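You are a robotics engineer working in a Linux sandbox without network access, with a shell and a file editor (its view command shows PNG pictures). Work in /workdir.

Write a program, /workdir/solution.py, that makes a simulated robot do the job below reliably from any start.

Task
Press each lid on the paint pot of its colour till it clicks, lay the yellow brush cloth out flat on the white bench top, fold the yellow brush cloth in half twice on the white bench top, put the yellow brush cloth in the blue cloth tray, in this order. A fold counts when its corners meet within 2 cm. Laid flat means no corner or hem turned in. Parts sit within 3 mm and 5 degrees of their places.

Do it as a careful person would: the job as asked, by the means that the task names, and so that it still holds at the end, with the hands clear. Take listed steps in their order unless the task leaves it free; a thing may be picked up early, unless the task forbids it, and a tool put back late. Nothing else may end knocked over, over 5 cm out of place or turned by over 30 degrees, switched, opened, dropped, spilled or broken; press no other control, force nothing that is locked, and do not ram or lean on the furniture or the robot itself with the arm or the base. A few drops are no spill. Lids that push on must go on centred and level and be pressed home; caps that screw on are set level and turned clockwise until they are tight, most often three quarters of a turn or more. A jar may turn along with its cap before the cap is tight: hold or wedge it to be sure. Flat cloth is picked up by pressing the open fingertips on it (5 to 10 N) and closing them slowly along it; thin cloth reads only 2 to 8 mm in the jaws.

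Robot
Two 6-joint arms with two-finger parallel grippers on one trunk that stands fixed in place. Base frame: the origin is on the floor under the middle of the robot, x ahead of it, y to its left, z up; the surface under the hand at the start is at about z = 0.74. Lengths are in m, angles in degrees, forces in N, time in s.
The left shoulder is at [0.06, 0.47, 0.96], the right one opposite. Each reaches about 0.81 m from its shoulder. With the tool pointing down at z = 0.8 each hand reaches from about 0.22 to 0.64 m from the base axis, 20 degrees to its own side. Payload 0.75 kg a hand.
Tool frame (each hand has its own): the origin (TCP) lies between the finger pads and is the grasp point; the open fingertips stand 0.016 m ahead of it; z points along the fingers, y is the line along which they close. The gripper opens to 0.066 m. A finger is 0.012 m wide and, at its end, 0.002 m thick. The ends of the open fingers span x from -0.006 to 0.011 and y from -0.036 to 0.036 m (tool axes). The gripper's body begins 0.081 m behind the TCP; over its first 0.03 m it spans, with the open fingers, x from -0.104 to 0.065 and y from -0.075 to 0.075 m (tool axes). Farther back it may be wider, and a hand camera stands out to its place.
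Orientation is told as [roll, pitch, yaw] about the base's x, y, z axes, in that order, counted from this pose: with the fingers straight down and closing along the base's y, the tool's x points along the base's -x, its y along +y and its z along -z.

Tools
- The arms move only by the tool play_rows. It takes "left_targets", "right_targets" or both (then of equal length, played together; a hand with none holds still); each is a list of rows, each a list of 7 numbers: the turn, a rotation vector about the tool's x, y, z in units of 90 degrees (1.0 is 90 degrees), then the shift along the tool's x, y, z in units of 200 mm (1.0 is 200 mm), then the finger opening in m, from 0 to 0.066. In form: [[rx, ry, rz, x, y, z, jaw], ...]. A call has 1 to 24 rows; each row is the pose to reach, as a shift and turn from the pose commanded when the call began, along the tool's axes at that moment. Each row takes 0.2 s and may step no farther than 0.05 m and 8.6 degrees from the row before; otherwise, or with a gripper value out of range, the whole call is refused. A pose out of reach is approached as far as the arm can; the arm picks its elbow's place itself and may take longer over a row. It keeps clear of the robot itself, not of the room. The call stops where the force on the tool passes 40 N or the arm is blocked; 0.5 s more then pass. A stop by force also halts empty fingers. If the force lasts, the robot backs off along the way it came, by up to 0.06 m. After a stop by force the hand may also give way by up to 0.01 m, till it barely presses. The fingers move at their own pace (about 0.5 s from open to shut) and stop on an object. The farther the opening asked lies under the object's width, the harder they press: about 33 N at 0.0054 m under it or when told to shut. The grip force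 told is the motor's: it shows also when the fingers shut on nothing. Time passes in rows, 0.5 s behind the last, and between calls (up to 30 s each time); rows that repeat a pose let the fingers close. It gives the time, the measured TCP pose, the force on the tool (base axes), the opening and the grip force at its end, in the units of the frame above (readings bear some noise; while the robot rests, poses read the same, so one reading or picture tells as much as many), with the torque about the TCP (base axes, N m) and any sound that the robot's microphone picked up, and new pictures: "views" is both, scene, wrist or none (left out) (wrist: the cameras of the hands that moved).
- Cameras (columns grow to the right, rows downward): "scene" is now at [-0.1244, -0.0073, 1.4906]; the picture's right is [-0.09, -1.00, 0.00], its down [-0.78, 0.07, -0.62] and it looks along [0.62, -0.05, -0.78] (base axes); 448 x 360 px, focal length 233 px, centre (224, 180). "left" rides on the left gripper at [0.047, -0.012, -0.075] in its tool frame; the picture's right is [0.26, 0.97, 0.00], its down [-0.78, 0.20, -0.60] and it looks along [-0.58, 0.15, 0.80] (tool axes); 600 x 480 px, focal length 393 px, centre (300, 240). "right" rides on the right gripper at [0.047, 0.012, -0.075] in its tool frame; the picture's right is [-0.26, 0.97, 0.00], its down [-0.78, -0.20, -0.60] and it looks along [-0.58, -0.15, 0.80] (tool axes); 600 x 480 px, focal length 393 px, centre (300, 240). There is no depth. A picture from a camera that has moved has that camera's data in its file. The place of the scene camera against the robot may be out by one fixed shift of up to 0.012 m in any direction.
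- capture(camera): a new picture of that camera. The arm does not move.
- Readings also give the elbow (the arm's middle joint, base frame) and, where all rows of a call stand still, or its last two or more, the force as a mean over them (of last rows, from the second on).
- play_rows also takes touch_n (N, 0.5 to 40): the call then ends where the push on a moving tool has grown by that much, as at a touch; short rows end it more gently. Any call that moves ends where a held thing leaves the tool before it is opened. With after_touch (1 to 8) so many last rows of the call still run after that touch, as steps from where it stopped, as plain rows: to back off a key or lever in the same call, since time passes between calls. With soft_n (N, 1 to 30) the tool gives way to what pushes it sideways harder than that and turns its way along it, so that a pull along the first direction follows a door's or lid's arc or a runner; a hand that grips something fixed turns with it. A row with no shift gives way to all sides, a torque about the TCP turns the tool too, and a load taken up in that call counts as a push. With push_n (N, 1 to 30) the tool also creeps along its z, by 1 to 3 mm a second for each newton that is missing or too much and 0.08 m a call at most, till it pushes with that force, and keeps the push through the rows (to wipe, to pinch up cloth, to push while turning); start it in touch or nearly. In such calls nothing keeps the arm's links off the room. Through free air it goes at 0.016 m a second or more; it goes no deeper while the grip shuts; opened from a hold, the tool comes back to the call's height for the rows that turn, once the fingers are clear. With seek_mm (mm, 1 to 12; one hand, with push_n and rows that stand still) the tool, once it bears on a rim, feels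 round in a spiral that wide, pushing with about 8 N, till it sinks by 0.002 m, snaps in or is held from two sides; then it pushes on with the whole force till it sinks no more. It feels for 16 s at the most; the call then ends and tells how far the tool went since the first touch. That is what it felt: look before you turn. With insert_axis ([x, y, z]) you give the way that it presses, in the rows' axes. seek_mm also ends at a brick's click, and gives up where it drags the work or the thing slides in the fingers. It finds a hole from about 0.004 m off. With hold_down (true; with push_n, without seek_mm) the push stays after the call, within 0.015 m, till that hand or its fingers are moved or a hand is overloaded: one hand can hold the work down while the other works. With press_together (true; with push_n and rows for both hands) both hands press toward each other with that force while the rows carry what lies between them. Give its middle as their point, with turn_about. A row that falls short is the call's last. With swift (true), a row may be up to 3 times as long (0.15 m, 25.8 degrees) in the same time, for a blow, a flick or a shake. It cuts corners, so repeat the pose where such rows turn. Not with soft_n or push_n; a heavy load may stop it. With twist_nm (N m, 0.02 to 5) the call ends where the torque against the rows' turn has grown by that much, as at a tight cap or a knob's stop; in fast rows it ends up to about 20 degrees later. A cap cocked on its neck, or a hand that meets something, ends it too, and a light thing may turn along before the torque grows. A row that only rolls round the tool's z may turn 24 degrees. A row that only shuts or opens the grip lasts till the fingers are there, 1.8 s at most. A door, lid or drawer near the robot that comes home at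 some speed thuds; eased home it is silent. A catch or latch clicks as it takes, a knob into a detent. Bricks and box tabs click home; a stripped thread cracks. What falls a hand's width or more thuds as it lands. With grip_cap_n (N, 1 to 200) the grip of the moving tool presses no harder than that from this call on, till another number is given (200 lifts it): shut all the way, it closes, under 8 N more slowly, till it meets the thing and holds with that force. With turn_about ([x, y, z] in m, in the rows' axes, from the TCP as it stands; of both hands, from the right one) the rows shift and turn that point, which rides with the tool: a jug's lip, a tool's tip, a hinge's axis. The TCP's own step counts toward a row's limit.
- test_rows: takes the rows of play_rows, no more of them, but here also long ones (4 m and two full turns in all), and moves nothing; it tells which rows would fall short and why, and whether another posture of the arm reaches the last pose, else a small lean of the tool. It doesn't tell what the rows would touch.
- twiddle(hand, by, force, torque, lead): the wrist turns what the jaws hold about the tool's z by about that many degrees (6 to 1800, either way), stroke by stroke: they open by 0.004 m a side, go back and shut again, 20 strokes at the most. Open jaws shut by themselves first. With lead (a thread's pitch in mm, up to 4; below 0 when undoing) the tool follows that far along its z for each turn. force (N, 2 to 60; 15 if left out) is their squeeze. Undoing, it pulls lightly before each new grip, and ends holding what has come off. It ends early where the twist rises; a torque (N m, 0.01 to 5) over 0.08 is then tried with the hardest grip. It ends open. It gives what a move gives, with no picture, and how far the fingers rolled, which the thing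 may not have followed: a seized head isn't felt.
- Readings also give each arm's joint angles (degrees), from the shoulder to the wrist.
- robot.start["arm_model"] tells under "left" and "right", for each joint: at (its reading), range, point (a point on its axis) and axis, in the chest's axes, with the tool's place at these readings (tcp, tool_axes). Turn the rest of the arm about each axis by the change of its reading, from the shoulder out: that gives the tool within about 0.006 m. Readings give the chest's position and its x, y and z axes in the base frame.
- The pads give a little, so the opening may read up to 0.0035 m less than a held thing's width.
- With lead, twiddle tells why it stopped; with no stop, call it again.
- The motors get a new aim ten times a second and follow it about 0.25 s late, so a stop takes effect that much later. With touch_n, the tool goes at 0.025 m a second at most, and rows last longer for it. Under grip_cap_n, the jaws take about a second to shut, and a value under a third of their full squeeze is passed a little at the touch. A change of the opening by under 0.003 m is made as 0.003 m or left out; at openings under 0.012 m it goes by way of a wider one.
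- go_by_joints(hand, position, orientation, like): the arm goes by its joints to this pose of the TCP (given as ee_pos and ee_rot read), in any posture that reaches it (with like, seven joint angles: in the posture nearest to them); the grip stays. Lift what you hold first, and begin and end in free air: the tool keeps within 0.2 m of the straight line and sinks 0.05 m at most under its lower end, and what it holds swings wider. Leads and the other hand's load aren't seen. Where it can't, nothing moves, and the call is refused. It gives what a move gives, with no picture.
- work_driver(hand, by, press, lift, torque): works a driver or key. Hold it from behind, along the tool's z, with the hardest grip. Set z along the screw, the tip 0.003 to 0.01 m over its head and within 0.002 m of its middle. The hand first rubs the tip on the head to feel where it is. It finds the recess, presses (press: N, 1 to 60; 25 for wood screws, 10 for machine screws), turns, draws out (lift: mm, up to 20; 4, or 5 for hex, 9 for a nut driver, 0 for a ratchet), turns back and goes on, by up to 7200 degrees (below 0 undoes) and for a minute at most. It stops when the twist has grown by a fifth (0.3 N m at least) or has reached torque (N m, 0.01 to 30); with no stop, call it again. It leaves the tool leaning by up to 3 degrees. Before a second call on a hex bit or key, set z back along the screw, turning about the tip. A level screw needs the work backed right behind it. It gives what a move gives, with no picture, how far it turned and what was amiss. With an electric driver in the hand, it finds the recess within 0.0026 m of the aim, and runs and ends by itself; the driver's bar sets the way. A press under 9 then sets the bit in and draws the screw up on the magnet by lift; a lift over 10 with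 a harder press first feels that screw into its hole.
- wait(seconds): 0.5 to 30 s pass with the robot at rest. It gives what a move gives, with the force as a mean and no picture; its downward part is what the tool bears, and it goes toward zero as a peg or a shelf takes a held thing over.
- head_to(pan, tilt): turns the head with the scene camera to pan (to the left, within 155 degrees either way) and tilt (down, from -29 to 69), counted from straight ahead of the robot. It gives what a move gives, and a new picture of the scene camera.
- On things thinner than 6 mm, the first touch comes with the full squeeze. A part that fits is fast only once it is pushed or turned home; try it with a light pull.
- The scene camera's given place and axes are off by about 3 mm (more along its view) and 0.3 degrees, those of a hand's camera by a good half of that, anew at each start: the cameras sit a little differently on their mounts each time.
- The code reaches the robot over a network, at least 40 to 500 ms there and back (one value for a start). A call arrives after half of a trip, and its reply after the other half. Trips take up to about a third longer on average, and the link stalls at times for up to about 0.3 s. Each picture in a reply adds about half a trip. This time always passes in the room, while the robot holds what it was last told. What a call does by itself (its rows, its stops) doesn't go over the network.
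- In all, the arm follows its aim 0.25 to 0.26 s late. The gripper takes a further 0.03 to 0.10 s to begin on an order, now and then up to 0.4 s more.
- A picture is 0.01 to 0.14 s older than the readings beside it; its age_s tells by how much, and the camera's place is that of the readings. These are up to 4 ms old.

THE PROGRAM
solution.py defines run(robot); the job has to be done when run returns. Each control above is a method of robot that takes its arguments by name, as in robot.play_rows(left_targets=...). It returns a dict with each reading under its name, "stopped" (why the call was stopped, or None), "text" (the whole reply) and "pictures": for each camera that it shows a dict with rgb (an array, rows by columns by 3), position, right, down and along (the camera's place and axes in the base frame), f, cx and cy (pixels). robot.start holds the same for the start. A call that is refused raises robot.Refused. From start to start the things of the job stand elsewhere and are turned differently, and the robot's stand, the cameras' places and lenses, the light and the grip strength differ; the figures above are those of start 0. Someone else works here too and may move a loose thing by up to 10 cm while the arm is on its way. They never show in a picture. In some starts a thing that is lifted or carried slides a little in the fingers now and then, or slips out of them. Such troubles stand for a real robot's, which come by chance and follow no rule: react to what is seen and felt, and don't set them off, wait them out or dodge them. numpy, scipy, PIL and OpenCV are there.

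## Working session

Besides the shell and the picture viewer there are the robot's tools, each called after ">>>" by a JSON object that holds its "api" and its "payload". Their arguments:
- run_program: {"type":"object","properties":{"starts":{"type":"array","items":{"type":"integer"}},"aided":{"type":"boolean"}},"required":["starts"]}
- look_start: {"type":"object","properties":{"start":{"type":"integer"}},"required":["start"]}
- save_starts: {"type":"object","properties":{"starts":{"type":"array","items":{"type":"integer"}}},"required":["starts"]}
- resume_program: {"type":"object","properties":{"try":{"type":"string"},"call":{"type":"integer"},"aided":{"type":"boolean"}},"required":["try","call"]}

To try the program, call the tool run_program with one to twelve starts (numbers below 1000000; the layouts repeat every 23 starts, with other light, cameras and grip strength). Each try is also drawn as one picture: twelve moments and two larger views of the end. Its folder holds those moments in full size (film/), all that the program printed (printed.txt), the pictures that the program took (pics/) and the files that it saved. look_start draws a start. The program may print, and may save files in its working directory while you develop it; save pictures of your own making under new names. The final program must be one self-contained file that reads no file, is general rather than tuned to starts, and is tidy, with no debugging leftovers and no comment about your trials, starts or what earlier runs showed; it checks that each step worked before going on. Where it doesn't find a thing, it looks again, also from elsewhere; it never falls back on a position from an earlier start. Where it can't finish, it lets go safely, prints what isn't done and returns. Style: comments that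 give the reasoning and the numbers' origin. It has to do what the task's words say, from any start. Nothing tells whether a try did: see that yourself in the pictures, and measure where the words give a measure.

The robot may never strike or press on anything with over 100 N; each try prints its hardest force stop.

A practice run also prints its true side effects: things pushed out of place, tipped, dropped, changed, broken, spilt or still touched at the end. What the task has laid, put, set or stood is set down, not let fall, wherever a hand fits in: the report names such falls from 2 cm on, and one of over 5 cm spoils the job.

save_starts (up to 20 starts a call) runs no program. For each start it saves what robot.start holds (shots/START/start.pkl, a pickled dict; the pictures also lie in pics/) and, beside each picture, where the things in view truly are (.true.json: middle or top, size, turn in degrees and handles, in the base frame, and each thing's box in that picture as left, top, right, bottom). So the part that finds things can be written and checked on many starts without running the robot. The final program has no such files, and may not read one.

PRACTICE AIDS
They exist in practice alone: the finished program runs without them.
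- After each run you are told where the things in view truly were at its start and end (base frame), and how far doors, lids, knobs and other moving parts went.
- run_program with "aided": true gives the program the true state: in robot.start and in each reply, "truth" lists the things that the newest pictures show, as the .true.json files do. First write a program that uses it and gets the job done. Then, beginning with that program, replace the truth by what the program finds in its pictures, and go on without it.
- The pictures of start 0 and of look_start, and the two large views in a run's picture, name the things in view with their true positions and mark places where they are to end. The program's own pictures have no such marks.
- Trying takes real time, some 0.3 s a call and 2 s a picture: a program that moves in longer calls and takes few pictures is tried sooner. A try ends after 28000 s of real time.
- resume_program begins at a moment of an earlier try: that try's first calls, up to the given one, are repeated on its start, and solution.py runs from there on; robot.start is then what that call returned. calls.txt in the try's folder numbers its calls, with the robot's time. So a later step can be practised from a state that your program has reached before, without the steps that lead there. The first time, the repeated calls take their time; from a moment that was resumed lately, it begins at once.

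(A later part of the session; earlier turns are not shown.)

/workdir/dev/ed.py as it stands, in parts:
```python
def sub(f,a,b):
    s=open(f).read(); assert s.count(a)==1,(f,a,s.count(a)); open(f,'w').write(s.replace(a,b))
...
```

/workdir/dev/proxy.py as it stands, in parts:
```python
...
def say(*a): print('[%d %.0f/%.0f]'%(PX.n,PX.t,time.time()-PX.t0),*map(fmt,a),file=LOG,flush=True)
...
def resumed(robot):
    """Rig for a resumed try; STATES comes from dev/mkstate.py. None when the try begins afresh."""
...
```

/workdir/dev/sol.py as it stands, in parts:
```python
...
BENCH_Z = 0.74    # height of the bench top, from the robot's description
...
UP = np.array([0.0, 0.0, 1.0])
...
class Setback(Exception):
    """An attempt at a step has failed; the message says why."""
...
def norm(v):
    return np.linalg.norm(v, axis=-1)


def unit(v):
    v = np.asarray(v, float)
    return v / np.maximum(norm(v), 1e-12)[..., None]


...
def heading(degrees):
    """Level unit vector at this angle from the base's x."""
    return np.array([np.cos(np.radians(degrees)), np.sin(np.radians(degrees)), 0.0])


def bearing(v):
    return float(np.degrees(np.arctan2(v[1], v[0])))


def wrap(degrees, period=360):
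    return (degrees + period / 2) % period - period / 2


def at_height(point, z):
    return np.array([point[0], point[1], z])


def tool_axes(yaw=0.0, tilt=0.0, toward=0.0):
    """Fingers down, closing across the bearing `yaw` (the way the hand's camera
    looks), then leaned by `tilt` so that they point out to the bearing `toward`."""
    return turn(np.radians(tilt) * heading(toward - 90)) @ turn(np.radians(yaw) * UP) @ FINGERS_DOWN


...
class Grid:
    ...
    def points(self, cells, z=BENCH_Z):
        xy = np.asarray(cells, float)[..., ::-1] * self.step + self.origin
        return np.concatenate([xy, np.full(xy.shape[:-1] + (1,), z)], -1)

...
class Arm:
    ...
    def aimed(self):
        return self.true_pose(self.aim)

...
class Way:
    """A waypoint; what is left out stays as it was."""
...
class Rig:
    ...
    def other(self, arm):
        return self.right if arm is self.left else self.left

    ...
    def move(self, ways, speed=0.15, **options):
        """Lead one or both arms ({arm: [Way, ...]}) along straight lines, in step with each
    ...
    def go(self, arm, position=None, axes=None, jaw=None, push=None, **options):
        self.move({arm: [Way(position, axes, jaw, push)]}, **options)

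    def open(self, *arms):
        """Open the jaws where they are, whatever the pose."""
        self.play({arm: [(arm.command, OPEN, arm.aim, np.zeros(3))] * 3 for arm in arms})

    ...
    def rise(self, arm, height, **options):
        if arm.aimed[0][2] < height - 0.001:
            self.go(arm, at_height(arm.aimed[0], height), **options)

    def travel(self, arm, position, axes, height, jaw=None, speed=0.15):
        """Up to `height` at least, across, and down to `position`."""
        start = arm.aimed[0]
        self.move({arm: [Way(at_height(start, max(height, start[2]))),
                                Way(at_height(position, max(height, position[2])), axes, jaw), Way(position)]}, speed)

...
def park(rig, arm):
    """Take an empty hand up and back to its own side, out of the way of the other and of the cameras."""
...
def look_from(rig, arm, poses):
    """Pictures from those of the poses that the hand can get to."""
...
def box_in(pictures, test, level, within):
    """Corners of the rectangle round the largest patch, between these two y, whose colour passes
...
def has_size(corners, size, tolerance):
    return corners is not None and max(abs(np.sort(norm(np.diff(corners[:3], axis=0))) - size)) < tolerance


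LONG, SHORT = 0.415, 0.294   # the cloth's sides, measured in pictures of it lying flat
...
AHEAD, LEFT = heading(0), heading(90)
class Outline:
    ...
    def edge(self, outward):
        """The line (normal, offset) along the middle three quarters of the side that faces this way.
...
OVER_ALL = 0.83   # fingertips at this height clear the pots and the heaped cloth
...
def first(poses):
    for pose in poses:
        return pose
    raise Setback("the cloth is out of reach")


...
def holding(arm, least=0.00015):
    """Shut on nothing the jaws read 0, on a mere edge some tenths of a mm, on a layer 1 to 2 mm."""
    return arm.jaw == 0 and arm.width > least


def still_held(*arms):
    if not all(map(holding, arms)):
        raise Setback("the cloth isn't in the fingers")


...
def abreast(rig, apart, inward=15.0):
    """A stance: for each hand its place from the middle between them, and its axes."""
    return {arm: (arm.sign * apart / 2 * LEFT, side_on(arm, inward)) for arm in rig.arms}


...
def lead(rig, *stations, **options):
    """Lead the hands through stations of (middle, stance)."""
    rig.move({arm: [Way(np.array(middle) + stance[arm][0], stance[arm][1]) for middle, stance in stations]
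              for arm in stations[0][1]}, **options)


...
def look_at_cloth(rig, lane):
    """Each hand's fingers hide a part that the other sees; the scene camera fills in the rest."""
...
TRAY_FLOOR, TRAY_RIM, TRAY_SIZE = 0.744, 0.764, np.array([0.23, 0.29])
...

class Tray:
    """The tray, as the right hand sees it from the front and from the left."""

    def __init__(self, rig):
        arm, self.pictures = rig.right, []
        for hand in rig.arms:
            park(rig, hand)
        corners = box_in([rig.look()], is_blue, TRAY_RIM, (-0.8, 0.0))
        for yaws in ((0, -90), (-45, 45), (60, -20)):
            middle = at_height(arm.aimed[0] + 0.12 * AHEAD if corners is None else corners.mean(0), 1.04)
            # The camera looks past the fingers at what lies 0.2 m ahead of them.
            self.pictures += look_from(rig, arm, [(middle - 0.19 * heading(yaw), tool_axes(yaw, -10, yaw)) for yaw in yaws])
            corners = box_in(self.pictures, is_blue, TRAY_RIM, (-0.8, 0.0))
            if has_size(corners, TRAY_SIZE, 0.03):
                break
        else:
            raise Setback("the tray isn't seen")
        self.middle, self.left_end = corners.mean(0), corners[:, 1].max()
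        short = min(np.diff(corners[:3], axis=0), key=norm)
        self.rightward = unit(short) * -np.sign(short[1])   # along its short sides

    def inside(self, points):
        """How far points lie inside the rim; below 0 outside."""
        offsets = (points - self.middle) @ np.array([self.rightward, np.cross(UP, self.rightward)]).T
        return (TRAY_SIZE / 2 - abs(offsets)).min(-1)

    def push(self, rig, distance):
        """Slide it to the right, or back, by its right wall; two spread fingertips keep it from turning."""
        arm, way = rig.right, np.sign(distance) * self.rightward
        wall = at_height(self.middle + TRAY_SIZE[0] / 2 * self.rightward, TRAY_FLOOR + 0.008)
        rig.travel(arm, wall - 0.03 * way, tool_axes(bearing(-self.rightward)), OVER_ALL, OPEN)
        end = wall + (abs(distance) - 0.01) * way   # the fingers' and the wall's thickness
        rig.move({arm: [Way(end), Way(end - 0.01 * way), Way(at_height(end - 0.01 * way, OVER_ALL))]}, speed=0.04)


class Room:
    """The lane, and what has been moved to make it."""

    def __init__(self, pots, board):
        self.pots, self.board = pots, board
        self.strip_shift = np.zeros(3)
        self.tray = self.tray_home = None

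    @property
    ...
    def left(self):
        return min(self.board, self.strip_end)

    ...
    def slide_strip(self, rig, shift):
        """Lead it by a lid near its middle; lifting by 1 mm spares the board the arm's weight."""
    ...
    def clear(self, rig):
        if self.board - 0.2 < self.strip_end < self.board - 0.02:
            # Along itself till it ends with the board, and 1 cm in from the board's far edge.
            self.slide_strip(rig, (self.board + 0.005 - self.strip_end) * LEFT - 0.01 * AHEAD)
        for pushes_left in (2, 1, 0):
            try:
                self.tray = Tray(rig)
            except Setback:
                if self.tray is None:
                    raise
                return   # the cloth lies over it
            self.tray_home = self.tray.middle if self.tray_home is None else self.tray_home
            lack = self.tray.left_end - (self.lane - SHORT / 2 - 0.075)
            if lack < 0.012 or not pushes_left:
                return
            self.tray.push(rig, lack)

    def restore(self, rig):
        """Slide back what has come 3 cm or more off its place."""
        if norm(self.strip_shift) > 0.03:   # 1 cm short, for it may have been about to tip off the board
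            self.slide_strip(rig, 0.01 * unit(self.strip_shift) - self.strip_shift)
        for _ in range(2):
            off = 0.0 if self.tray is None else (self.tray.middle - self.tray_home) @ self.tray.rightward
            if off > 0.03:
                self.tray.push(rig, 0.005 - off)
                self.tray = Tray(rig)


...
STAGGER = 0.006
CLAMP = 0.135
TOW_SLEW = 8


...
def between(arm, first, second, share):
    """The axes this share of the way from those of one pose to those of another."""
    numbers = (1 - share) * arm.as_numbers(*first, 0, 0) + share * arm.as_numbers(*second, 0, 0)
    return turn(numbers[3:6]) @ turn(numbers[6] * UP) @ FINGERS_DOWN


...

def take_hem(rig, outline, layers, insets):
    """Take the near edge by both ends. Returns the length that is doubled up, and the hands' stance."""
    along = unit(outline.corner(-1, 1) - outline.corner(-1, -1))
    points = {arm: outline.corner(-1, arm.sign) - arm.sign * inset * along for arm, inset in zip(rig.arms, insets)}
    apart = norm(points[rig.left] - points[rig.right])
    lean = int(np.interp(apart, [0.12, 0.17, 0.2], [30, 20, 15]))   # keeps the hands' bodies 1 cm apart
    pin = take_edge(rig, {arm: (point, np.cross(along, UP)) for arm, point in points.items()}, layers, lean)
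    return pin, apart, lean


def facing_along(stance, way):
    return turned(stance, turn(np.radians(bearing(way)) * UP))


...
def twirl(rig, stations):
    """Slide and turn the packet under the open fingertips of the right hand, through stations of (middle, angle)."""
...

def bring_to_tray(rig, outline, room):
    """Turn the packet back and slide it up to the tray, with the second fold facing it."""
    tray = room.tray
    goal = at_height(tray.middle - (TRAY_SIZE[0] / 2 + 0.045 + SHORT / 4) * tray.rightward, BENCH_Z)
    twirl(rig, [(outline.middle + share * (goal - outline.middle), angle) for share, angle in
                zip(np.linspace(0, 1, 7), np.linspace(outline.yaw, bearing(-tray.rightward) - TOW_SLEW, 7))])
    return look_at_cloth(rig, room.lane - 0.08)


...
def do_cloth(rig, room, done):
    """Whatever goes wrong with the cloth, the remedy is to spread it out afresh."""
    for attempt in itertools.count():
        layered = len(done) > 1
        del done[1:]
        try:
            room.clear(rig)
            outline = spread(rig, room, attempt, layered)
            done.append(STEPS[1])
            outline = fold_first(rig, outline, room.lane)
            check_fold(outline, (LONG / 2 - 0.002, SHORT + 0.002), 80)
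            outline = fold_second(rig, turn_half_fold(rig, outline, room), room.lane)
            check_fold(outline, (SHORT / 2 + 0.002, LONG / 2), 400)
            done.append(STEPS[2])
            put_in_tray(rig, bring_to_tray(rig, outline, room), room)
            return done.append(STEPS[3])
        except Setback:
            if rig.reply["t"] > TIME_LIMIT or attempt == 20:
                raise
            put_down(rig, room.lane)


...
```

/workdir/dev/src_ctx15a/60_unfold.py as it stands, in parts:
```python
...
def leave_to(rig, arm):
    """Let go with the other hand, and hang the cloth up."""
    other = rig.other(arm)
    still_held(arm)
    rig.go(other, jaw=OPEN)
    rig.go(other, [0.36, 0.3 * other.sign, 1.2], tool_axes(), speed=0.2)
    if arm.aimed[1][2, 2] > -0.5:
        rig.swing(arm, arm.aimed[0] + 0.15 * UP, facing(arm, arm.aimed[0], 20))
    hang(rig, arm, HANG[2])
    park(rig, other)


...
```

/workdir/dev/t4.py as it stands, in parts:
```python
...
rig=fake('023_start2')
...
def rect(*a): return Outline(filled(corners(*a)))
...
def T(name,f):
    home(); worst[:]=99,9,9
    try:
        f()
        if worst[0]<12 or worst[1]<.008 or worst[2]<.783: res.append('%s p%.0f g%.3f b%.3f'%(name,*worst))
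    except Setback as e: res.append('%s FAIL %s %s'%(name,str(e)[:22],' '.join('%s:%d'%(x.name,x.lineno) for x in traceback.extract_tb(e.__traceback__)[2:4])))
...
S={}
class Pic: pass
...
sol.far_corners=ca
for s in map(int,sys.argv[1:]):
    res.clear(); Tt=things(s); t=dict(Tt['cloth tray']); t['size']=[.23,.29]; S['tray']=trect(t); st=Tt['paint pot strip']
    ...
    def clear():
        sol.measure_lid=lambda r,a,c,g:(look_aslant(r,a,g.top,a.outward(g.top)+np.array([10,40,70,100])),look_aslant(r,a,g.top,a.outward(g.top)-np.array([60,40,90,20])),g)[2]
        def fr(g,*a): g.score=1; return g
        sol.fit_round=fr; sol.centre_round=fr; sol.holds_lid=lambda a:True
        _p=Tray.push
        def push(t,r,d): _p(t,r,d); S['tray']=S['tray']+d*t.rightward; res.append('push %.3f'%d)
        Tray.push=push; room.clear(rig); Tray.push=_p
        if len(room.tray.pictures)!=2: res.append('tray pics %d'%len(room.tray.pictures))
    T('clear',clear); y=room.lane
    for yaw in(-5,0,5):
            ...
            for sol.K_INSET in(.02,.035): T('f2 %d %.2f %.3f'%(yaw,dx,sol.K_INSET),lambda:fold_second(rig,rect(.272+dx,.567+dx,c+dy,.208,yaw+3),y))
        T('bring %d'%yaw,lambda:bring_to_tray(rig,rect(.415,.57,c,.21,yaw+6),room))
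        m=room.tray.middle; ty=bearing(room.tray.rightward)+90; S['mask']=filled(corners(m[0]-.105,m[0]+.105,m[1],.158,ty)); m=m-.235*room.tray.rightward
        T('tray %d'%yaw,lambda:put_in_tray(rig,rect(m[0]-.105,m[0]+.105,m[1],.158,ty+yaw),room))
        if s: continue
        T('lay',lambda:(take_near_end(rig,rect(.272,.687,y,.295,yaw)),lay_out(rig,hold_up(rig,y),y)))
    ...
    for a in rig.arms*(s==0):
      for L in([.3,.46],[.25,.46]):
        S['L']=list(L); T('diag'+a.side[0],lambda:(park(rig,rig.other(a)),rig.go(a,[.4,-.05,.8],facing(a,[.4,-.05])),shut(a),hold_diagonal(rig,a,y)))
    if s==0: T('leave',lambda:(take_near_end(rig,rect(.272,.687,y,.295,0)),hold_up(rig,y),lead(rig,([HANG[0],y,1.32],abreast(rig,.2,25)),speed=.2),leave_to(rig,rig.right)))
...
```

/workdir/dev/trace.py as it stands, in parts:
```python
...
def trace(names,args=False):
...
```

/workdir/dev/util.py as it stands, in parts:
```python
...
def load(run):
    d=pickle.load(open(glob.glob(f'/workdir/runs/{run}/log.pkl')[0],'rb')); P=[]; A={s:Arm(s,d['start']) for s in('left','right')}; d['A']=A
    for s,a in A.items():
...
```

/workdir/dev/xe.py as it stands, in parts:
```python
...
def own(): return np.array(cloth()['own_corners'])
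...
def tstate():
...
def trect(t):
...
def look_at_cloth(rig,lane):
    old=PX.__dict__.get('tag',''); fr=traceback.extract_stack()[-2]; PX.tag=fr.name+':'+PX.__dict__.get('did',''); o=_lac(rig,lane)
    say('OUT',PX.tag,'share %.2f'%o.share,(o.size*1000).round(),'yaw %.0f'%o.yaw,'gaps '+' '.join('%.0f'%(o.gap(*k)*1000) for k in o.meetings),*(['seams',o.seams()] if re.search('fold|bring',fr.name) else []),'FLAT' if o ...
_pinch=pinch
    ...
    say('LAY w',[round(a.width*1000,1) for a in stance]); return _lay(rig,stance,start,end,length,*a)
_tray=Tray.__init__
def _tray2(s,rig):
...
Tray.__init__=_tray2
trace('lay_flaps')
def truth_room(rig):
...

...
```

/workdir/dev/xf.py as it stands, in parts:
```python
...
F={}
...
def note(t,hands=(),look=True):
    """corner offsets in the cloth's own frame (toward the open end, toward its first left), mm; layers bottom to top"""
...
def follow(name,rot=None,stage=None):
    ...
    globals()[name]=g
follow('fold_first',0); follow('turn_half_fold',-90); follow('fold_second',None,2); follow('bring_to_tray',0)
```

View /workdir/dev/a.png

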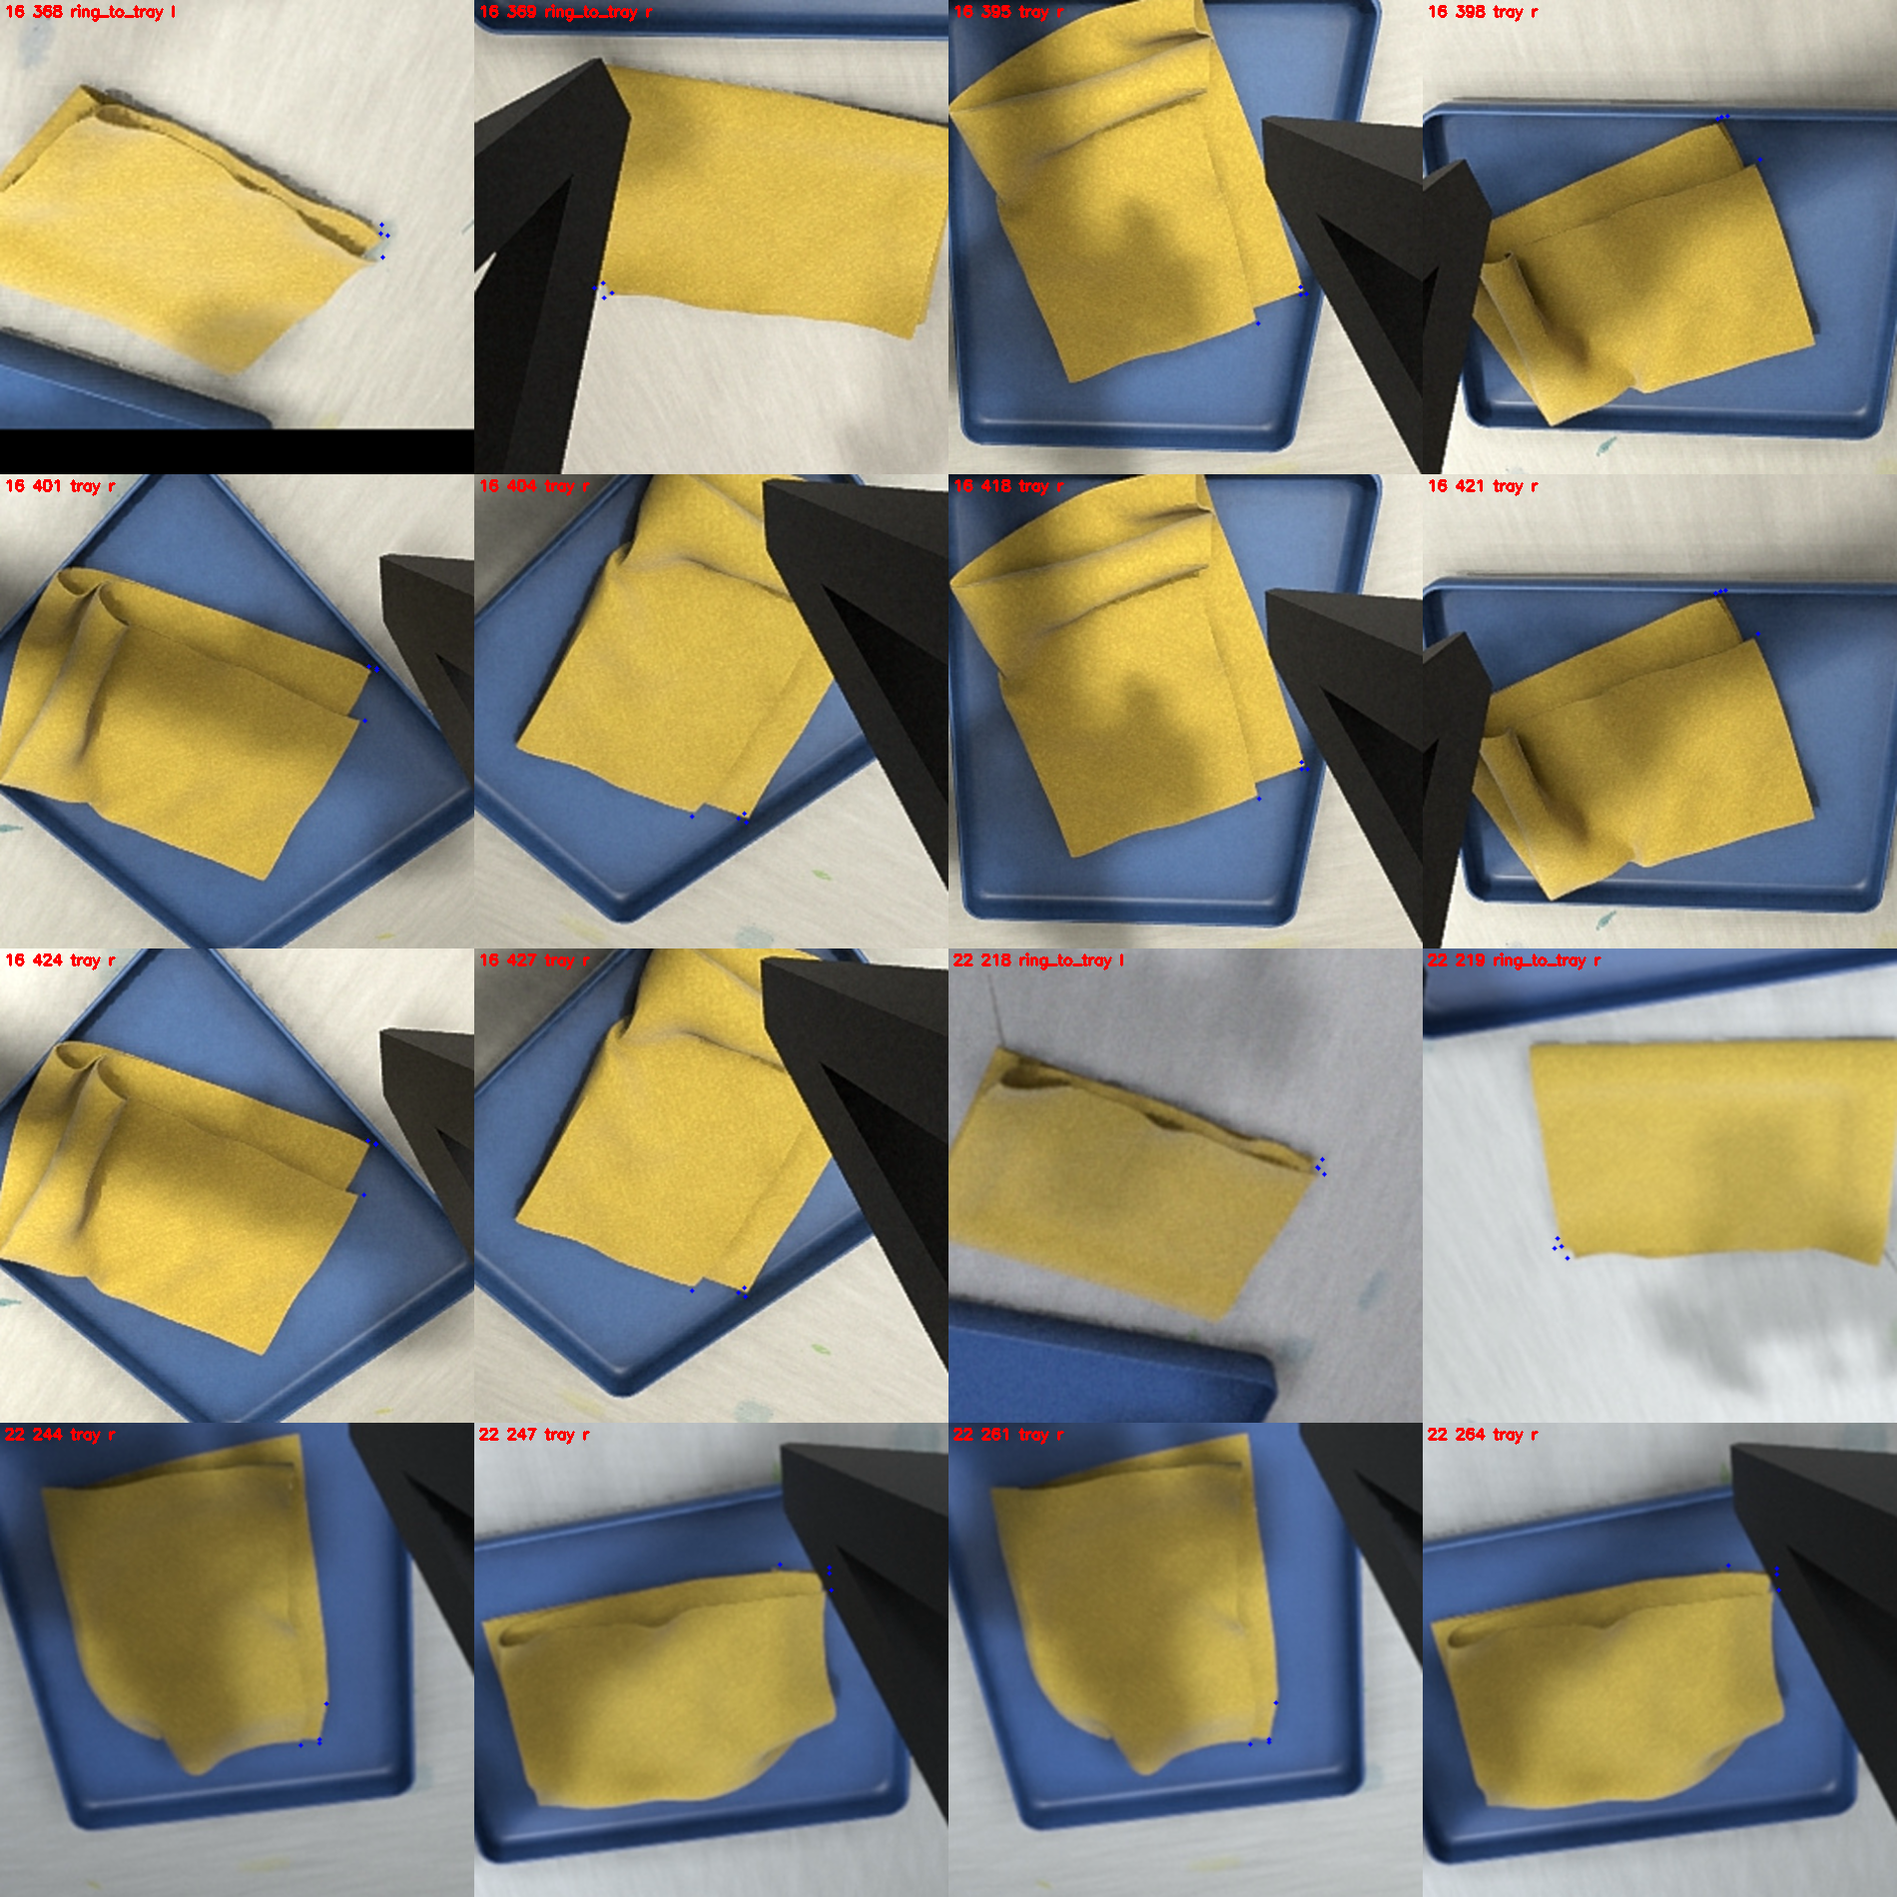

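```bash
cd /workdir/dev; python3 - <<'E'
import json,glob,collections
N=collections.defaultdict(list)
for s in range(23):
    seen={}
    for f in glob.glob('../shots/%d/**/*.true.json'%s,recursive=True):
        d=json.load(open(f)); 
        for t in (d if isinstance(d,list) else d.get('things',[])): seen[t['name']]=t
    for n,t in seen.items(): N[n].append((s,t.get('centre',t.get('top',t.get('middle'))),t.get('size')))
import numpy as np
for n,v in N.items():
    p=np.array([x[1] for x in v]); print(n,len(v),p.min(0),p.max(0),v[0][2])
E
cat mkstate.py; cat x25.py; cat T.py; python3 - <<'E'
import cv2,glob,numpy as np
ims=[cv2.imread(sorted(glob.glob('/workdir/shots/%d/**/*scene.png'%s,recursive=True))[0]) for s in (0,2,4,7,8,13,18,20)]
cv2.imwrite('/workdir/dev/a.png',np.vstack([np.hstack(ims[:4]),np.hstack(ims[4:])]))
E
```

```text
paint pot strip 23 [0.379 0.117 0.764] [0.462 0.382 0.766] [0.232, 0.05, 0.034]
blue pot lid 23 [0.271 0.1   0.751] [0.448 0.358 0.754] [0.046, 0.046, 0.011]
green pot lid 23 [0.273 0.095 0.75 ] [0.388 0.369 0.754] [0.046, 0.046, 0.011]
red pot lid 23 [0.27  0.161 0.751] [0.447 0.403 0.754] [0.046, 0.046, 0.011]
black pot lid 23 [0.273 0.122 0.753] [0.45  0.365 0.754] [0.046, 0.046, 0.011]
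yellow brush cloth 23 [ 0.424 -0.137  0.758] [ 0.505 -0.032  0.767] None
white bench top 23 [ 0.6  -0.23  0.74] [ 0.6  -0.18  0.74] [1.26, 0.779]
cloth tray 23 [ 0.418 -0.508  0.744] [ 0.461 -0.302  0.744] [0.224, 0.284]
paint pot board 23 [0.319 0.21  0.744] [0.395 0.303 0.744] [0.26, 0.17, 0.009]
blue cloth tray 8 [ 0.418 -0.404  0.752] [ 0.461 -0.302  0.752] [0.23, 0.29, 0.025]
# mkstate.py run:call ... -> dev/state.py
import sys,pickle,zlib,base64
S=[]
for a in sys.argv[1:]:
    run,n=a.split(':'); n=int(n); d=pickle.load(open(f'/workdir/runs/{run}/log.pkl','rb')); n0=d.get('n0',0)
    r=[c[2] for c in d['calls'][:n-n0] if 'left_ee_pos' in c[2]][-1]
    st={k:v for k,v in d['start'].items() if k not in('text','truth')}
    S.append(dict(run=run,n=n,t=r['t'],pos=list(r['left_ee_pos'])+list(r['right_ee_pos']),start=st,arms=d['arms'],state=d.get('states',{}).get(n)))
open('/workdir/dev/state.py','w').write('STATES=%r\n'%base64.b85encode(zlib.compress(pickle.dumps(S))))
trace('')
def again(rig):
    room=truth_room(rig); o=look_at_cloth(rig,room.lane-.08); t=PX.truth['cloth tray']
    room.tray=Tray.__new__(Tray); room.tray.middle=np.array(t['top']); room.tray.rightward=heading(wrap(t['yaw']-90,180)-90)
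    F.update(I=list(np.argsort(own()[:,2])),stage=2,rot=o.yaw); note('begin',look=False); return room,o
def main(robot):
    rig=resumed(robot); room,o=again(rig); arm,tray=rig.right,room.tray; way=tray.rightward
    park(rig,rig.left)
    a,b=o.corner(1,-1),o.corner(-1,-1); e=unit(b-a)
    if T.get('press'):
        for d in (.045,.15):
            p=a+d*e+.012*o.across; ax=tool_axes(bearing(-way)); ax=tool_axes(bearing(e)+90+180*(heading(bearing(e)+90)[1]<0))
            hover(rig,{arm:(on_bench(p,ax)+.012*UP,ax)},OPEN); rig.move({arm:[Way(on_bench(p,ax)+.005*UP),Way(push=-10*UP),Way(push=0*UP),Way(on_bench(p,ax)+.04*UP)]},speed=.04)
        note('pressed'); o=look_at_cloth(rig,room.lane-.08); park(rig,rig.left); a,b=o.corner(1,-1),o.corner(-1,-1)
    p=a+T['at']*e
    take_edge(rig,{arm:(p,o.across)},4,pins=T.get('pins',(.03,.036,.042)))
    end=tray.middle+(SHORT/4-.025+T.get('more',0))*way+(p-(a+b)/2); s=arm.aimed[0]; D=(end-s)@way; axes=tool_axes(bearing(way)+90)
    def at(d,h,tilt=0): return Way(at_height(end-d*way,BENCH_Z+h),turn(np.radians(tilt)*np.cross(way,UP))@axes)
    note('pinched D %.3f'%D,look=False)
    for k,w in enumerate(T['path'](D)):
        rig.move({arm:[at(*w)]},speed=T.get('speed',.06)); note('tow%d'%k)
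    rig.go(arm,arm.aimed[0]+T.get('j',.05)/2*way,jaw=T.get('j',.05),speed=.04); rig.rise(arm,OVER_ALL); note('opened'); say('TRAY',PX.truth['cloth tray']['top'])
    if T.get('close'): close_up(rig,room)
T=dict(at=.16,more=.03,j=.024,pins=(.04,.036),path=lambda D:[(D-.02,.049),(.03,.049),(0,.014)])
```

View /workdir/dev/a.png

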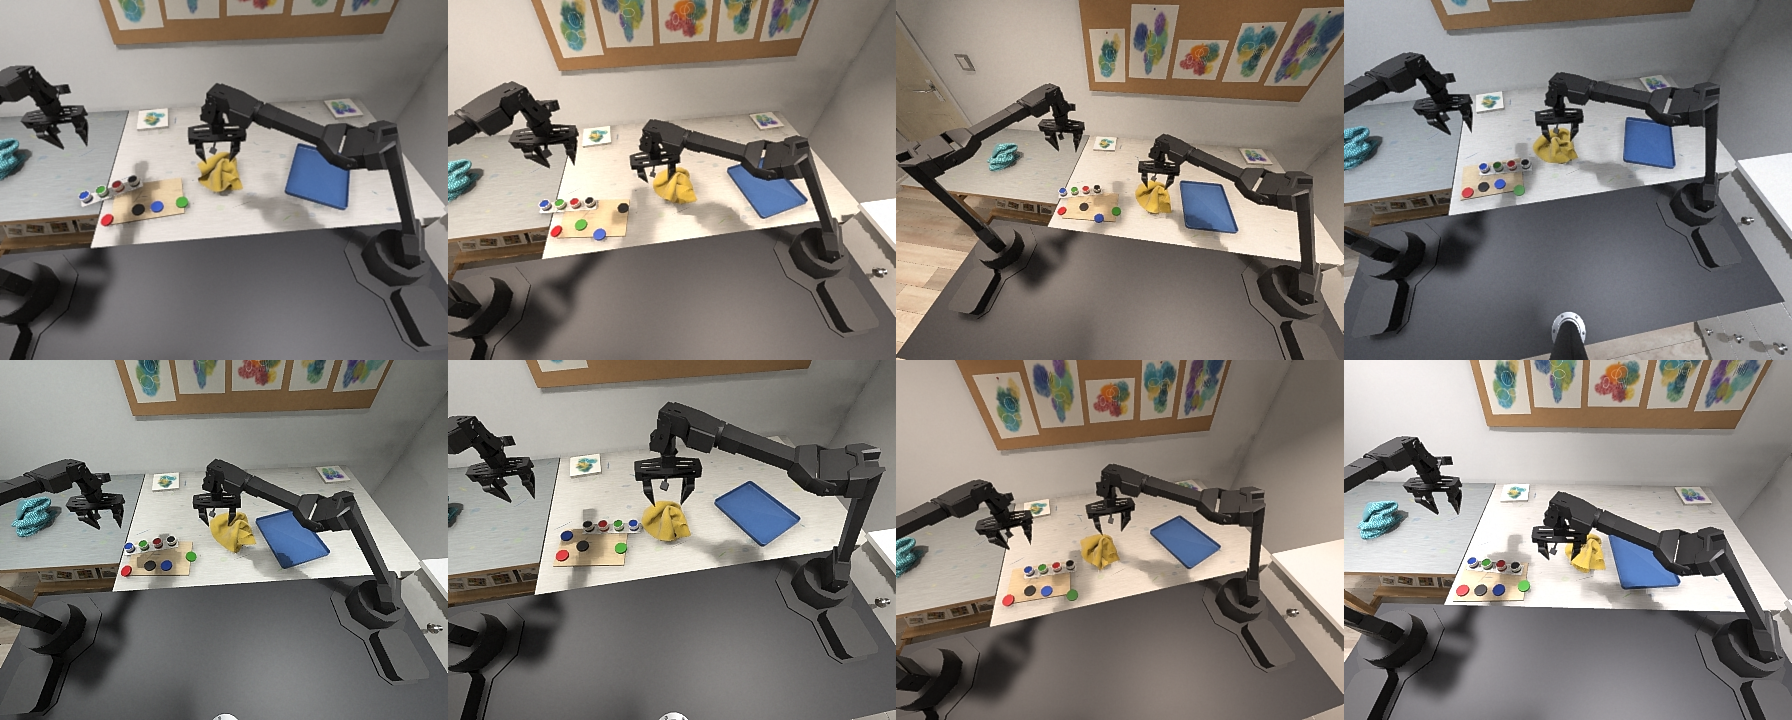

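```bash
cd /workdir/dev; cat > /tmp/e2.py <<'E'
from ed import *
f='../src/57_room.py'
between(f,'class Tray:','class Room:','''class Tray:
    """The tray: its middle, the bearing of its long sides (yaw), and where it stood at first."""

    def __init__(self, rig):
        if not self.look(rig):
            raise Setback("the tray isn't seen")
        self.home = self.middle, self.yaw

    def look(self, rig):
        """Measure it with the right hand's camera, from two sides or more. Returns whether all of it shows."""
        arm, self.pictures, within = rig.right, [], (-0.8, 0.1)
        for hand in rig.arms:
            park(rig, hand)
        corners = box_in([rig.look()], is_blue, TRAY_RIM, within)
        for yaws in ((0, -90), (-45, 45), (60, -20)):
            middle = at_height(arm.aimed[0] + 0.12 * AHEAD if corners is None else corners.mean(0), 1.04)
            # The camera looks past the fingers at what lies 0.2 m ahead of them.
            self.pictures += look_from(rig, arm, [(np.maximum(middle - 0.19 * heading(yaw), [0.23, -1, 0]),
                                                   tool_axes(yaw, -10, yaw)) for yaw in yaws])
            corners = box_in(self.pictures, is_blue, TRAY_RIM, within)
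            if has_size(corners, TRAY_SIZE, 0.03):
                self.middle = corners.mean(0)
                self.yaw = wrap(bearing(max(np.diff(corners[:3], axis=0), key=norm)) + 30, 180) - 30
                return True
        return False

    def inside(self, points):
        """How far points lie inside the rim; below 0 outside."""
        offsets = (points - self.middle) @ np.array([heading(self.yaw + 90), heading(self.yaw)]).T
        return (TRAY_SIZE / 2 - abs(offsets)).min(-1)

    def slide(self, rig, middle, yaw):
        """Lead it by a short wall. It is turned well to the right of the lane, and clear of the bench's edge."""
        def hold(middle, yaw):
            return Way(at_height(middle + TRAY_SIZE[1] / 2 * heading(yaw), TRAY_FLOOR + 0.008), tool_axes(yaw + 90))

        def out_of_lane(middle):
            return [np.array([x, min(middle[1], -0.4), 0]) for x in (middle[0], max(middle[0], 0.41))]
        arm, start = rig.right, hold(self.middle, self.yaw)
        rig.travel(arm, start.position, start.axes, OVER_ALL, 0.04)
        rig.go(arm, jaw=0.0, speed=0.05)
        if holding(arm):
            ways = []
            if abs(yaw - self.yaw) > 10:
                out, back = out_of_lane(self.middle), out_of_lane(middle)
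                ways = [hold(out[0], self.yaw), *map(hold, np.linspace(out[1], back[1], 9), np.linspace(self.yaw, yaw, 9)),
                        hold(back[0], yaw)]
            rig.move({arm: ways + [hold(middle, yaw)]}, speed=0.1)
            self.middle, self.yaw = at_height(middle, BENCH_Z), yaw
        rig.go(arm, jaw=0.03)
        rig.rise(arm, OVER_ALL)

    def bring_to(self, rig, middle, yaw):
        """Where cloth hides it afterwards, it is taken to be where the hand has left it."""
        for slides_left in (3, 2, 1, 0):
            if norm((middle - self.middle)[:2]) < 0.016 and abs(yaw - self.yaw) < 6:
                return
            if slides_left:
                self.slide(rig, middle, yaw)
                self.look(rig)
        raise Setback("the tray couldn't be moved")


''')
sub(f,"        self.tray = self.tray_home = None","        self.tray = None")
between(f,"        for pushes_left in (2, 1, 0):","    def restore",'''        if self.tray is None:
            self.tray = Tray(rig)
        else:
            self.tray.look(rig)
        middle, yaw = self.tray.home
        left_end = middle[1] + abs(heading(yaw)[:2]) @ TRAY_SIZE / 2
        self.tray.bring_to(rig, middle - max(left_end - (self.lane - SHORT / 2 - 0.075), 0) * LEFT, yaw)

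''')
between(f,'        """Slide back what has come',None,'''        """Slide the tray back, and the strip if it has come 3 cm or more off its place."""
        if self.tray:
            self.tray.bring_to(rig, *self.tray.home)
        if norm(self.strip_shift) > 0.03:   # 1 cm short, for it may have been about to tip off the board
            self.slide_strip(rig, 0.01 * unit(self.strip_shift) - self.strip_shift)
''')
f='../src/80_fold.py'
sub(f,"CLAMP = 0.135\nTOW_SLEW = 8\n","DOCK = 0.34\nTOW_INSET = 0.04\nTOW_PINS = (0.032, 0.038, 0.044)\nTOW_HEIGHT = 0.022\n")
sub(f,"def take_hem(rig, outline, layers, insets):","def take_hem(rig, outline, layers, insets, **options):")
sub(f,"for arm, point in points.items()}, layers, lean)","for arm, point in points.items()}, layers, lean, **options)")
between(f,"def bring_to_tray",None,'''def dock_tray(rig, outline, room):
    """Only in the lane do both hands reach the tray. So the packet is slid out to arm's length, and
    the tray is set crosswise in front of its second fold. Returns the new outline."""
    dock = np.array([DOCK, room.lane + 0.015, BENCH_Z])
    goal = dock + (TRAY_SIZE[0] / 2 + 0.035 + SHORT / 4) * AHEAD
    twirl(rig, list(zip(np.linspace(outline.middle, goal, 3), np.linspace(outline.yaw, 0, 3))))
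    room.tray.bring_to(rig, dock, -90)
    return look_at_cloth(rig, room.lane)


def put_in_tray(rig, outline, room):
    """Tow the packet over the rim by its second fold, which holds all four layers together. Hung
    from one hand it would droop at both sides, and its layers would slide on each other."""
    tray, way = room.tray, heading(room.tray.yaw + 90)
    pin, apart, lean = take_hem(rig, outline, 4, (TOW_INSET, TOW_INSET), pins=TOW_PINS)
    start = (rig.left.aimed[0] + rig.right.aimed[0]) / 2
    # It ends 1 cm past the middle, so that the trailing hems are sure to drop off the rim.
    end = tray.middle + (pin - SHORT / 4 - 0.01) * way
    stance = facing_along(abreast(rig, apart, lean), way)
    lead(rig, (at_height(start - 0.02 * way, TRAY_RIM + TOW_HEIGHT), stance),
         (at_height(end + 0.07 * way, TRAY_RIM + TOW_HEIGHT), stance),
         (at_height(end + 0.025 * way, TRAY_FLOOR + 0.016), stance), (at_height(end, TRAY_FLOOR + 0.012), stance), speed=0.06)
    still_held(*rig.arms)
    # The jaws open toward the fold, and let that lie down.
    rig.move({arm: [Way(arm.aimed[0] - 0.015 * way, jaw=0.034), Way(arm.aimed[0] - 0.015 * way + 0.06 * UP)]
              for arm in rig.arms}, speed=0.04)
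    return look_at_cloth(rig, room.lane)
''')
sub('../src/90_run.py',"put_in_tray(rig, bring_to_tray(rig, outline, room), room)","put_in_tray(rig, dock_tray(rig, outline, room), room)")
f='t4.py'
between(f,"        _p=Tray.push","    T('clear'",'''        room.clear(rig)
''')
sub(f,"for s in map(int,sys.argv[1:]):","""_sl=Tray.slide
def sl(t,r,m,yaw):
    _sl(t,r,m,yaw); S['tray']=trect(dict(top=t.middle,centre=t.middle,yaw=yaw+90,size=[.23,.29]))
Tray.slide=sl
for s in map(int,sys.argv[1:]):""")
between(f,"        T('bring %d'","        if s: continue",'''        T('dock %d'%yaw,lambda:dock_tray(rig,rect(.415,.57,c,.21,yaw+6),room))
        T('tray %d'%yaw,lambda:put_in_tray(rig,rect(.49+yaw*.002,.643+yaw*.002,y+.015,.21,yaw),room))
        T('back %d'%yaw,lambda:(room.clear(rig) if yaw<5 else room.restore(rig)))
''')
sub(f,"for L in([.3,.46],[.25,.46]):","for L in([.3,.46],[.25,.46],[.2,.46],[.13,.46]):")
sub(f,"T('diag'+a.side[0],","T('diag'+a.side[0]+str(L[0]),")
E
cp /tmp/e2.py _e.py; python3 _e.py; cd ..; ./build.sh final; cd dev; python3 undef.py sol.py; time python3 t4.py 0 20 4; grep -B3 "leave_to" ../runs/042_start{1,15}/log.txt | grep -E "TAIL" | cut -c1-100
```

```text
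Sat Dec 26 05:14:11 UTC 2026
unused: ['run']
long lines: [316, 879, 1523, 2119, 2124, 2147, 2160, 2185]
0 | lane -0.085 left 0.101 | strip | [0. 0. 0.] | dock -5 FAIL the hands would touch  dock_tray:2171 lac:42 | edge p22 g0.089 b0.765 | dock 0 FAIL the hands would touch  dock_tray:2171 lac:42 | edge p23 g0.086 b0.765 | dock 5 FAIL the hands would touch  dock_tray:2171 lac:42 | edge p22 g0.080 b0.765 | diagl0.3 p8 g0.159 b0.816 | diagl0.25 p8 g0.119 b0.816 | diagl0.2 p8 g0.084 b0.816 | diagl0.13 p8 g0.049 b0.816 | diagr0.3 p8 g0.162 b0.816 | diagr0.25 p8 g0.121 b0.816 | diagr0.2 p8 g0.084 b0.816 | diagr0.13 p8 g0.048 b0.816
20 | lane -0.085 left 0.170 | strip | [0. 0. 0.] | dock -5 FAIL the hands would touch  dock_tray:2171 lac:42 | dock 0 FAIL the hands would touch  dock_tray:2171 lac:42 | dock 5 FAIL the hands would touch  dock_tray:2171 lac:42
4 | lane -0.085 left 0.097 | strip | [0. 0. 0.] | dock -5 FAIL the hands would touch  dock_tray:2171 lac:42 | dock 0 FAIL the hands would touch  dock_tray:2171 lac:42 | dock 5 FAIL the hands would touch  dock_tray:2171 lac:42
../runs/042_start1/log.txt-[103 233/439] TAIL left 0 0.416 w 3.0 1.8
../runs/042_start1/log.txt-[151 339/666] TAIL left 0 0.398 w 3.9 1.6
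../runs/042_start1/log.txt-[266 597/1390] TAIL left 0 0.345 w 3.5 1.8
../runs/042_start1/log.txt-[370 826/1908] TAIL right 0 0.272 w 3.0 2.1
../runs/042_start1/log.txt-[391 874/2012] TAIL left 0 0.353 w 2.3 1.8
../runs/042_start1/log.txt-[440 974/2211] TAIL left 0 0.379 w 7.1 1.6
../runs/042_start1/log.txt-[486 1076/2430] TAIL left 0 0.288 w 2.1 2.1
../runs/042_start15/log.txt-[53 94/134] TAIL left 0 0.432 w 1.8 0.3
../runs/042_start15/log.txt-[66 114/183] TAIL left 40 0.429 w 1.8 1.0
../runs/042_start15/log.txt-[114 203/352] TAIL left 0 0.407 w 4.4 1.8
../runs/042_start15/log.txt-[225 440/998] TAIL left 0 0.430 w 2.1 1.8
../runs/042_start15/log.txt-[271 529/1234] TAIL left 0 0.286 w 3.4 1.8
../runs/042_start15/log.txt-[317 622/1520] TAIL left 0 0.342 w 2.3 2.3
../runs/042_start15/log.txt-[363 711/1759] TAIL left 0 0.319 w 6.8 2.6
real	0m33.838s
user	0m33.820s
sys	0m0.112s
```

```bash
cd /workdir/dev; cat > _e.py <<'E'
from ed import *
sub('../src/60_unfold.py',"    if arm.aimed[1][2, 2] > -0.5:\n","    if arm.aimed[0][2] < 1.1:   # still level, as it took the tail\n")
sub('../src/80_fold.py',"    room.tray.bring_to(rig, dock, -90)\n","    room.tray.bring_to(rig, dock, -90)\n    park(rig, rig.right)\n")
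between('xe.py',"_tray=Tray.__init__","trace('lay_flaps')",'''_tray=Tray.look
def _tray2(s,rig):
    old=PX.__dict__.get('tag',''); PX.tag='tray'; r=_tray(s,rig); PX.tag=old; t=PX.truth.get('cloth tray')
    say('TRAY',r,*([s.middle[:2],'yaw %.0f'%s.yaw] if r else []),len(s.pictures),*(['true',t['top'][:2],wrap(t['yaw']-90+30,180)-30] if t else []),*tstate()); return r
Tray.look=_tray2
_slide=Tray.slide
def _slide2(s,rig,m,yaw):
    say('SLIDE from',s.middle[:2],'%.0f'%s.yaw,'to',m[:2],'%.0f'%yaw); _slide(s,rig,m,yaw)
Tray.slide=_slide2
''')
sub('xe.py',"re.search('fold|bring',fr.name)","re.search('fold|dock|put_in',fr.name)")
sub('xf.py',"follow('bring_to_tray',0)","follow('dock_tray',-90); follow('put_in_tray',-90)")
E
python3 _e.py; cat > x29.py <<'E'
trace('')
def main(robot):
    rig=resumed(robot); room=truth_room(rig); o=look_at_cloth(rig,room.lane); t=PX.truth['cloth tray']
    room.tray=Tray.__new__(Tray); room.tray.middle=np.array(t['top']); room.tray.yaw=wrap(t['yaw']-90,180); room.tray.home=room.tray.middle,room.tray.yaw
    F.update(I=list(np.argsort(own()[:,2])),stage=2,rot=o.yaw); note('begin',look=False)
    twirl(rig,list(zip(np.linspace(o.middle,[.5,-.03,BENCH_Z],7),np.linspace(o.yaw,-90,7)))); o=look_at_cloth(rig,room.lane)
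    o=dock_tray(rig,o,room); say('DOCKED')
    o=put_in_tray(rig,o,room)
    room.restore(rig); note('home')
E
cd ..; ./build.sh final; cd dev; python3 t4.py 20 4 2; cd ..; ./build.sh dev/trace.py dev/cache.py dev/xe.py dev/xf.py dev/x29.py; grep -E "F2|bring" runs/030_start0/log.txt | cut -c1-150 | head
```

```text
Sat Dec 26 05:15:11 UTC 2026
20 | lane -0.085 left 0.170 | strip | [0. 0. 0.]
4 | lane -0.085 left 0.097 | strip | [0. 0. 0.]
2 | lane -0.085 left 0.096 | strip | [0. 0. 0.]
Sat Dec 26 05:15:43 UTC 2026
[184 361/1042] F2 held [6 2] [ -1 -57] [  3 -52] z [ 1  3 22 12] max 60/63 at [ 564 -107] open 0.25 top 0.778
[197 381/1099] F2 fold_second [6 1] [14  0] [10 -5] z [ 1  3  4 14] max 14/17 at [ 565 -107] open 0.27 top 0.767
[209 407/1158] OUT bring_to_tray:bring_to_tray share 0.25 [222. 157.] yaw -24 1111  open 0.27 d [13.  7.  7. 19. 15. 14.] top 0.767
[209 407/1158] F2 bring_to_tray [7 2] [14  1] [12 -5] z [ 1  3  4 15] max 14/19 at [ 645 -232] open 0.27 top 0.767
[221 434/1239] F2 towed [6 1] [12  1] [ 14 -17] z [ 5  7  6 17] max 22/25 at [ 560 -414] open 0.26 top 0.772
[225 440/1261] F2 opened [6 1] [12  1] [ 14 -17] z [ 5  7  5 18] max 22/25 at [ 560 -414] open 0.27 top 0.765
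[243 466/1298] F2 in tray [6 2] [12  1] [ 13 -35] z [ 5  7  5 14] max 37/38 at [ 551 -430] open 0.28 top 0.772
```

>>> {"api": "resume_program", "payload": {"try": "030_start0", "call": 209, "aided": true}}

```text
start 0: the program ran to its end; ended at 520 s after 57 calls; force stops 1, the hardest at 40 N; side effects: cloth tray was pushed out of place; brush cloth is still touched; picture: runs/043_start0/film.png
truly, at the start (base frame, m): paint pot strip middle [0.441, 0.382, 0.765], turned -73.0 degrees; blue pot lid middle [0.354, 0.2, 0.754], turned 95.0 degrees; green pot lid middle [0.365, 0.109, 0.754], turned -119.0 degrees; red pot lid middle [0.316, 0.373, 0.751], turned 53.0 degrees; black pot lid middle [0.347, 0.267, 0.754], turned 95.0 degrees; yellow brush cloth middle [0.495, -0.048, 0.763], its own corners [[0.417, -0.129, 0.741], [0.49, -0.067, 0.741], [0.587, 0.026, 0.747], [0.415, -0.086, 0.757]], 22% lying open; white bench top top [0.6, -0.23, 0.74], turned -90.0 degrees; cloth tray top [0.457, -0.447, 0.744], turned -116.0 degrees; paint pot board middle [0.395, 0.238, 0.744], turned -85.0 degrees
truly, at the end (base frame, m): paint pot strip middle [0.441, 0.382, 0.765], turned -73.0 degrees; blue pot lid middle [0.354, 0.2, 0.754], turned 95.0 degrees; green pot lid middle [0.365, 0.109, 0.754], turned -119.0 degrees; red pot lid middle [0.316, 0.373, 0.751], turned 53.0 degrees; black pot lid middle [0.347, 0.267, 0.754], turned 95.0 degrees; yellow brush cloth middle [0.549, -0.073, 0.744], its own corners [[0.618, -0.169, 0.753], [0.631, -0.165, 0.743], [0.631, -0.159, 0.743], [0.628, -0.152, 0.741]], 27% lying open; white bench top top [0.6, -0.23, 0.74], turned -90.0 degrees; cloth tray top [0.332, -0.071, 0.744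], turned 179.0 degrees; blue cloth tray middle [0.332, -0.071, 0.752], turned 179.0 degrees; paint pot board middle [0.395, 0.238, 0.744], turned -85.0 degrees
at 40 N (the readings are from after the stop); the commanded pose is now the measured one
```

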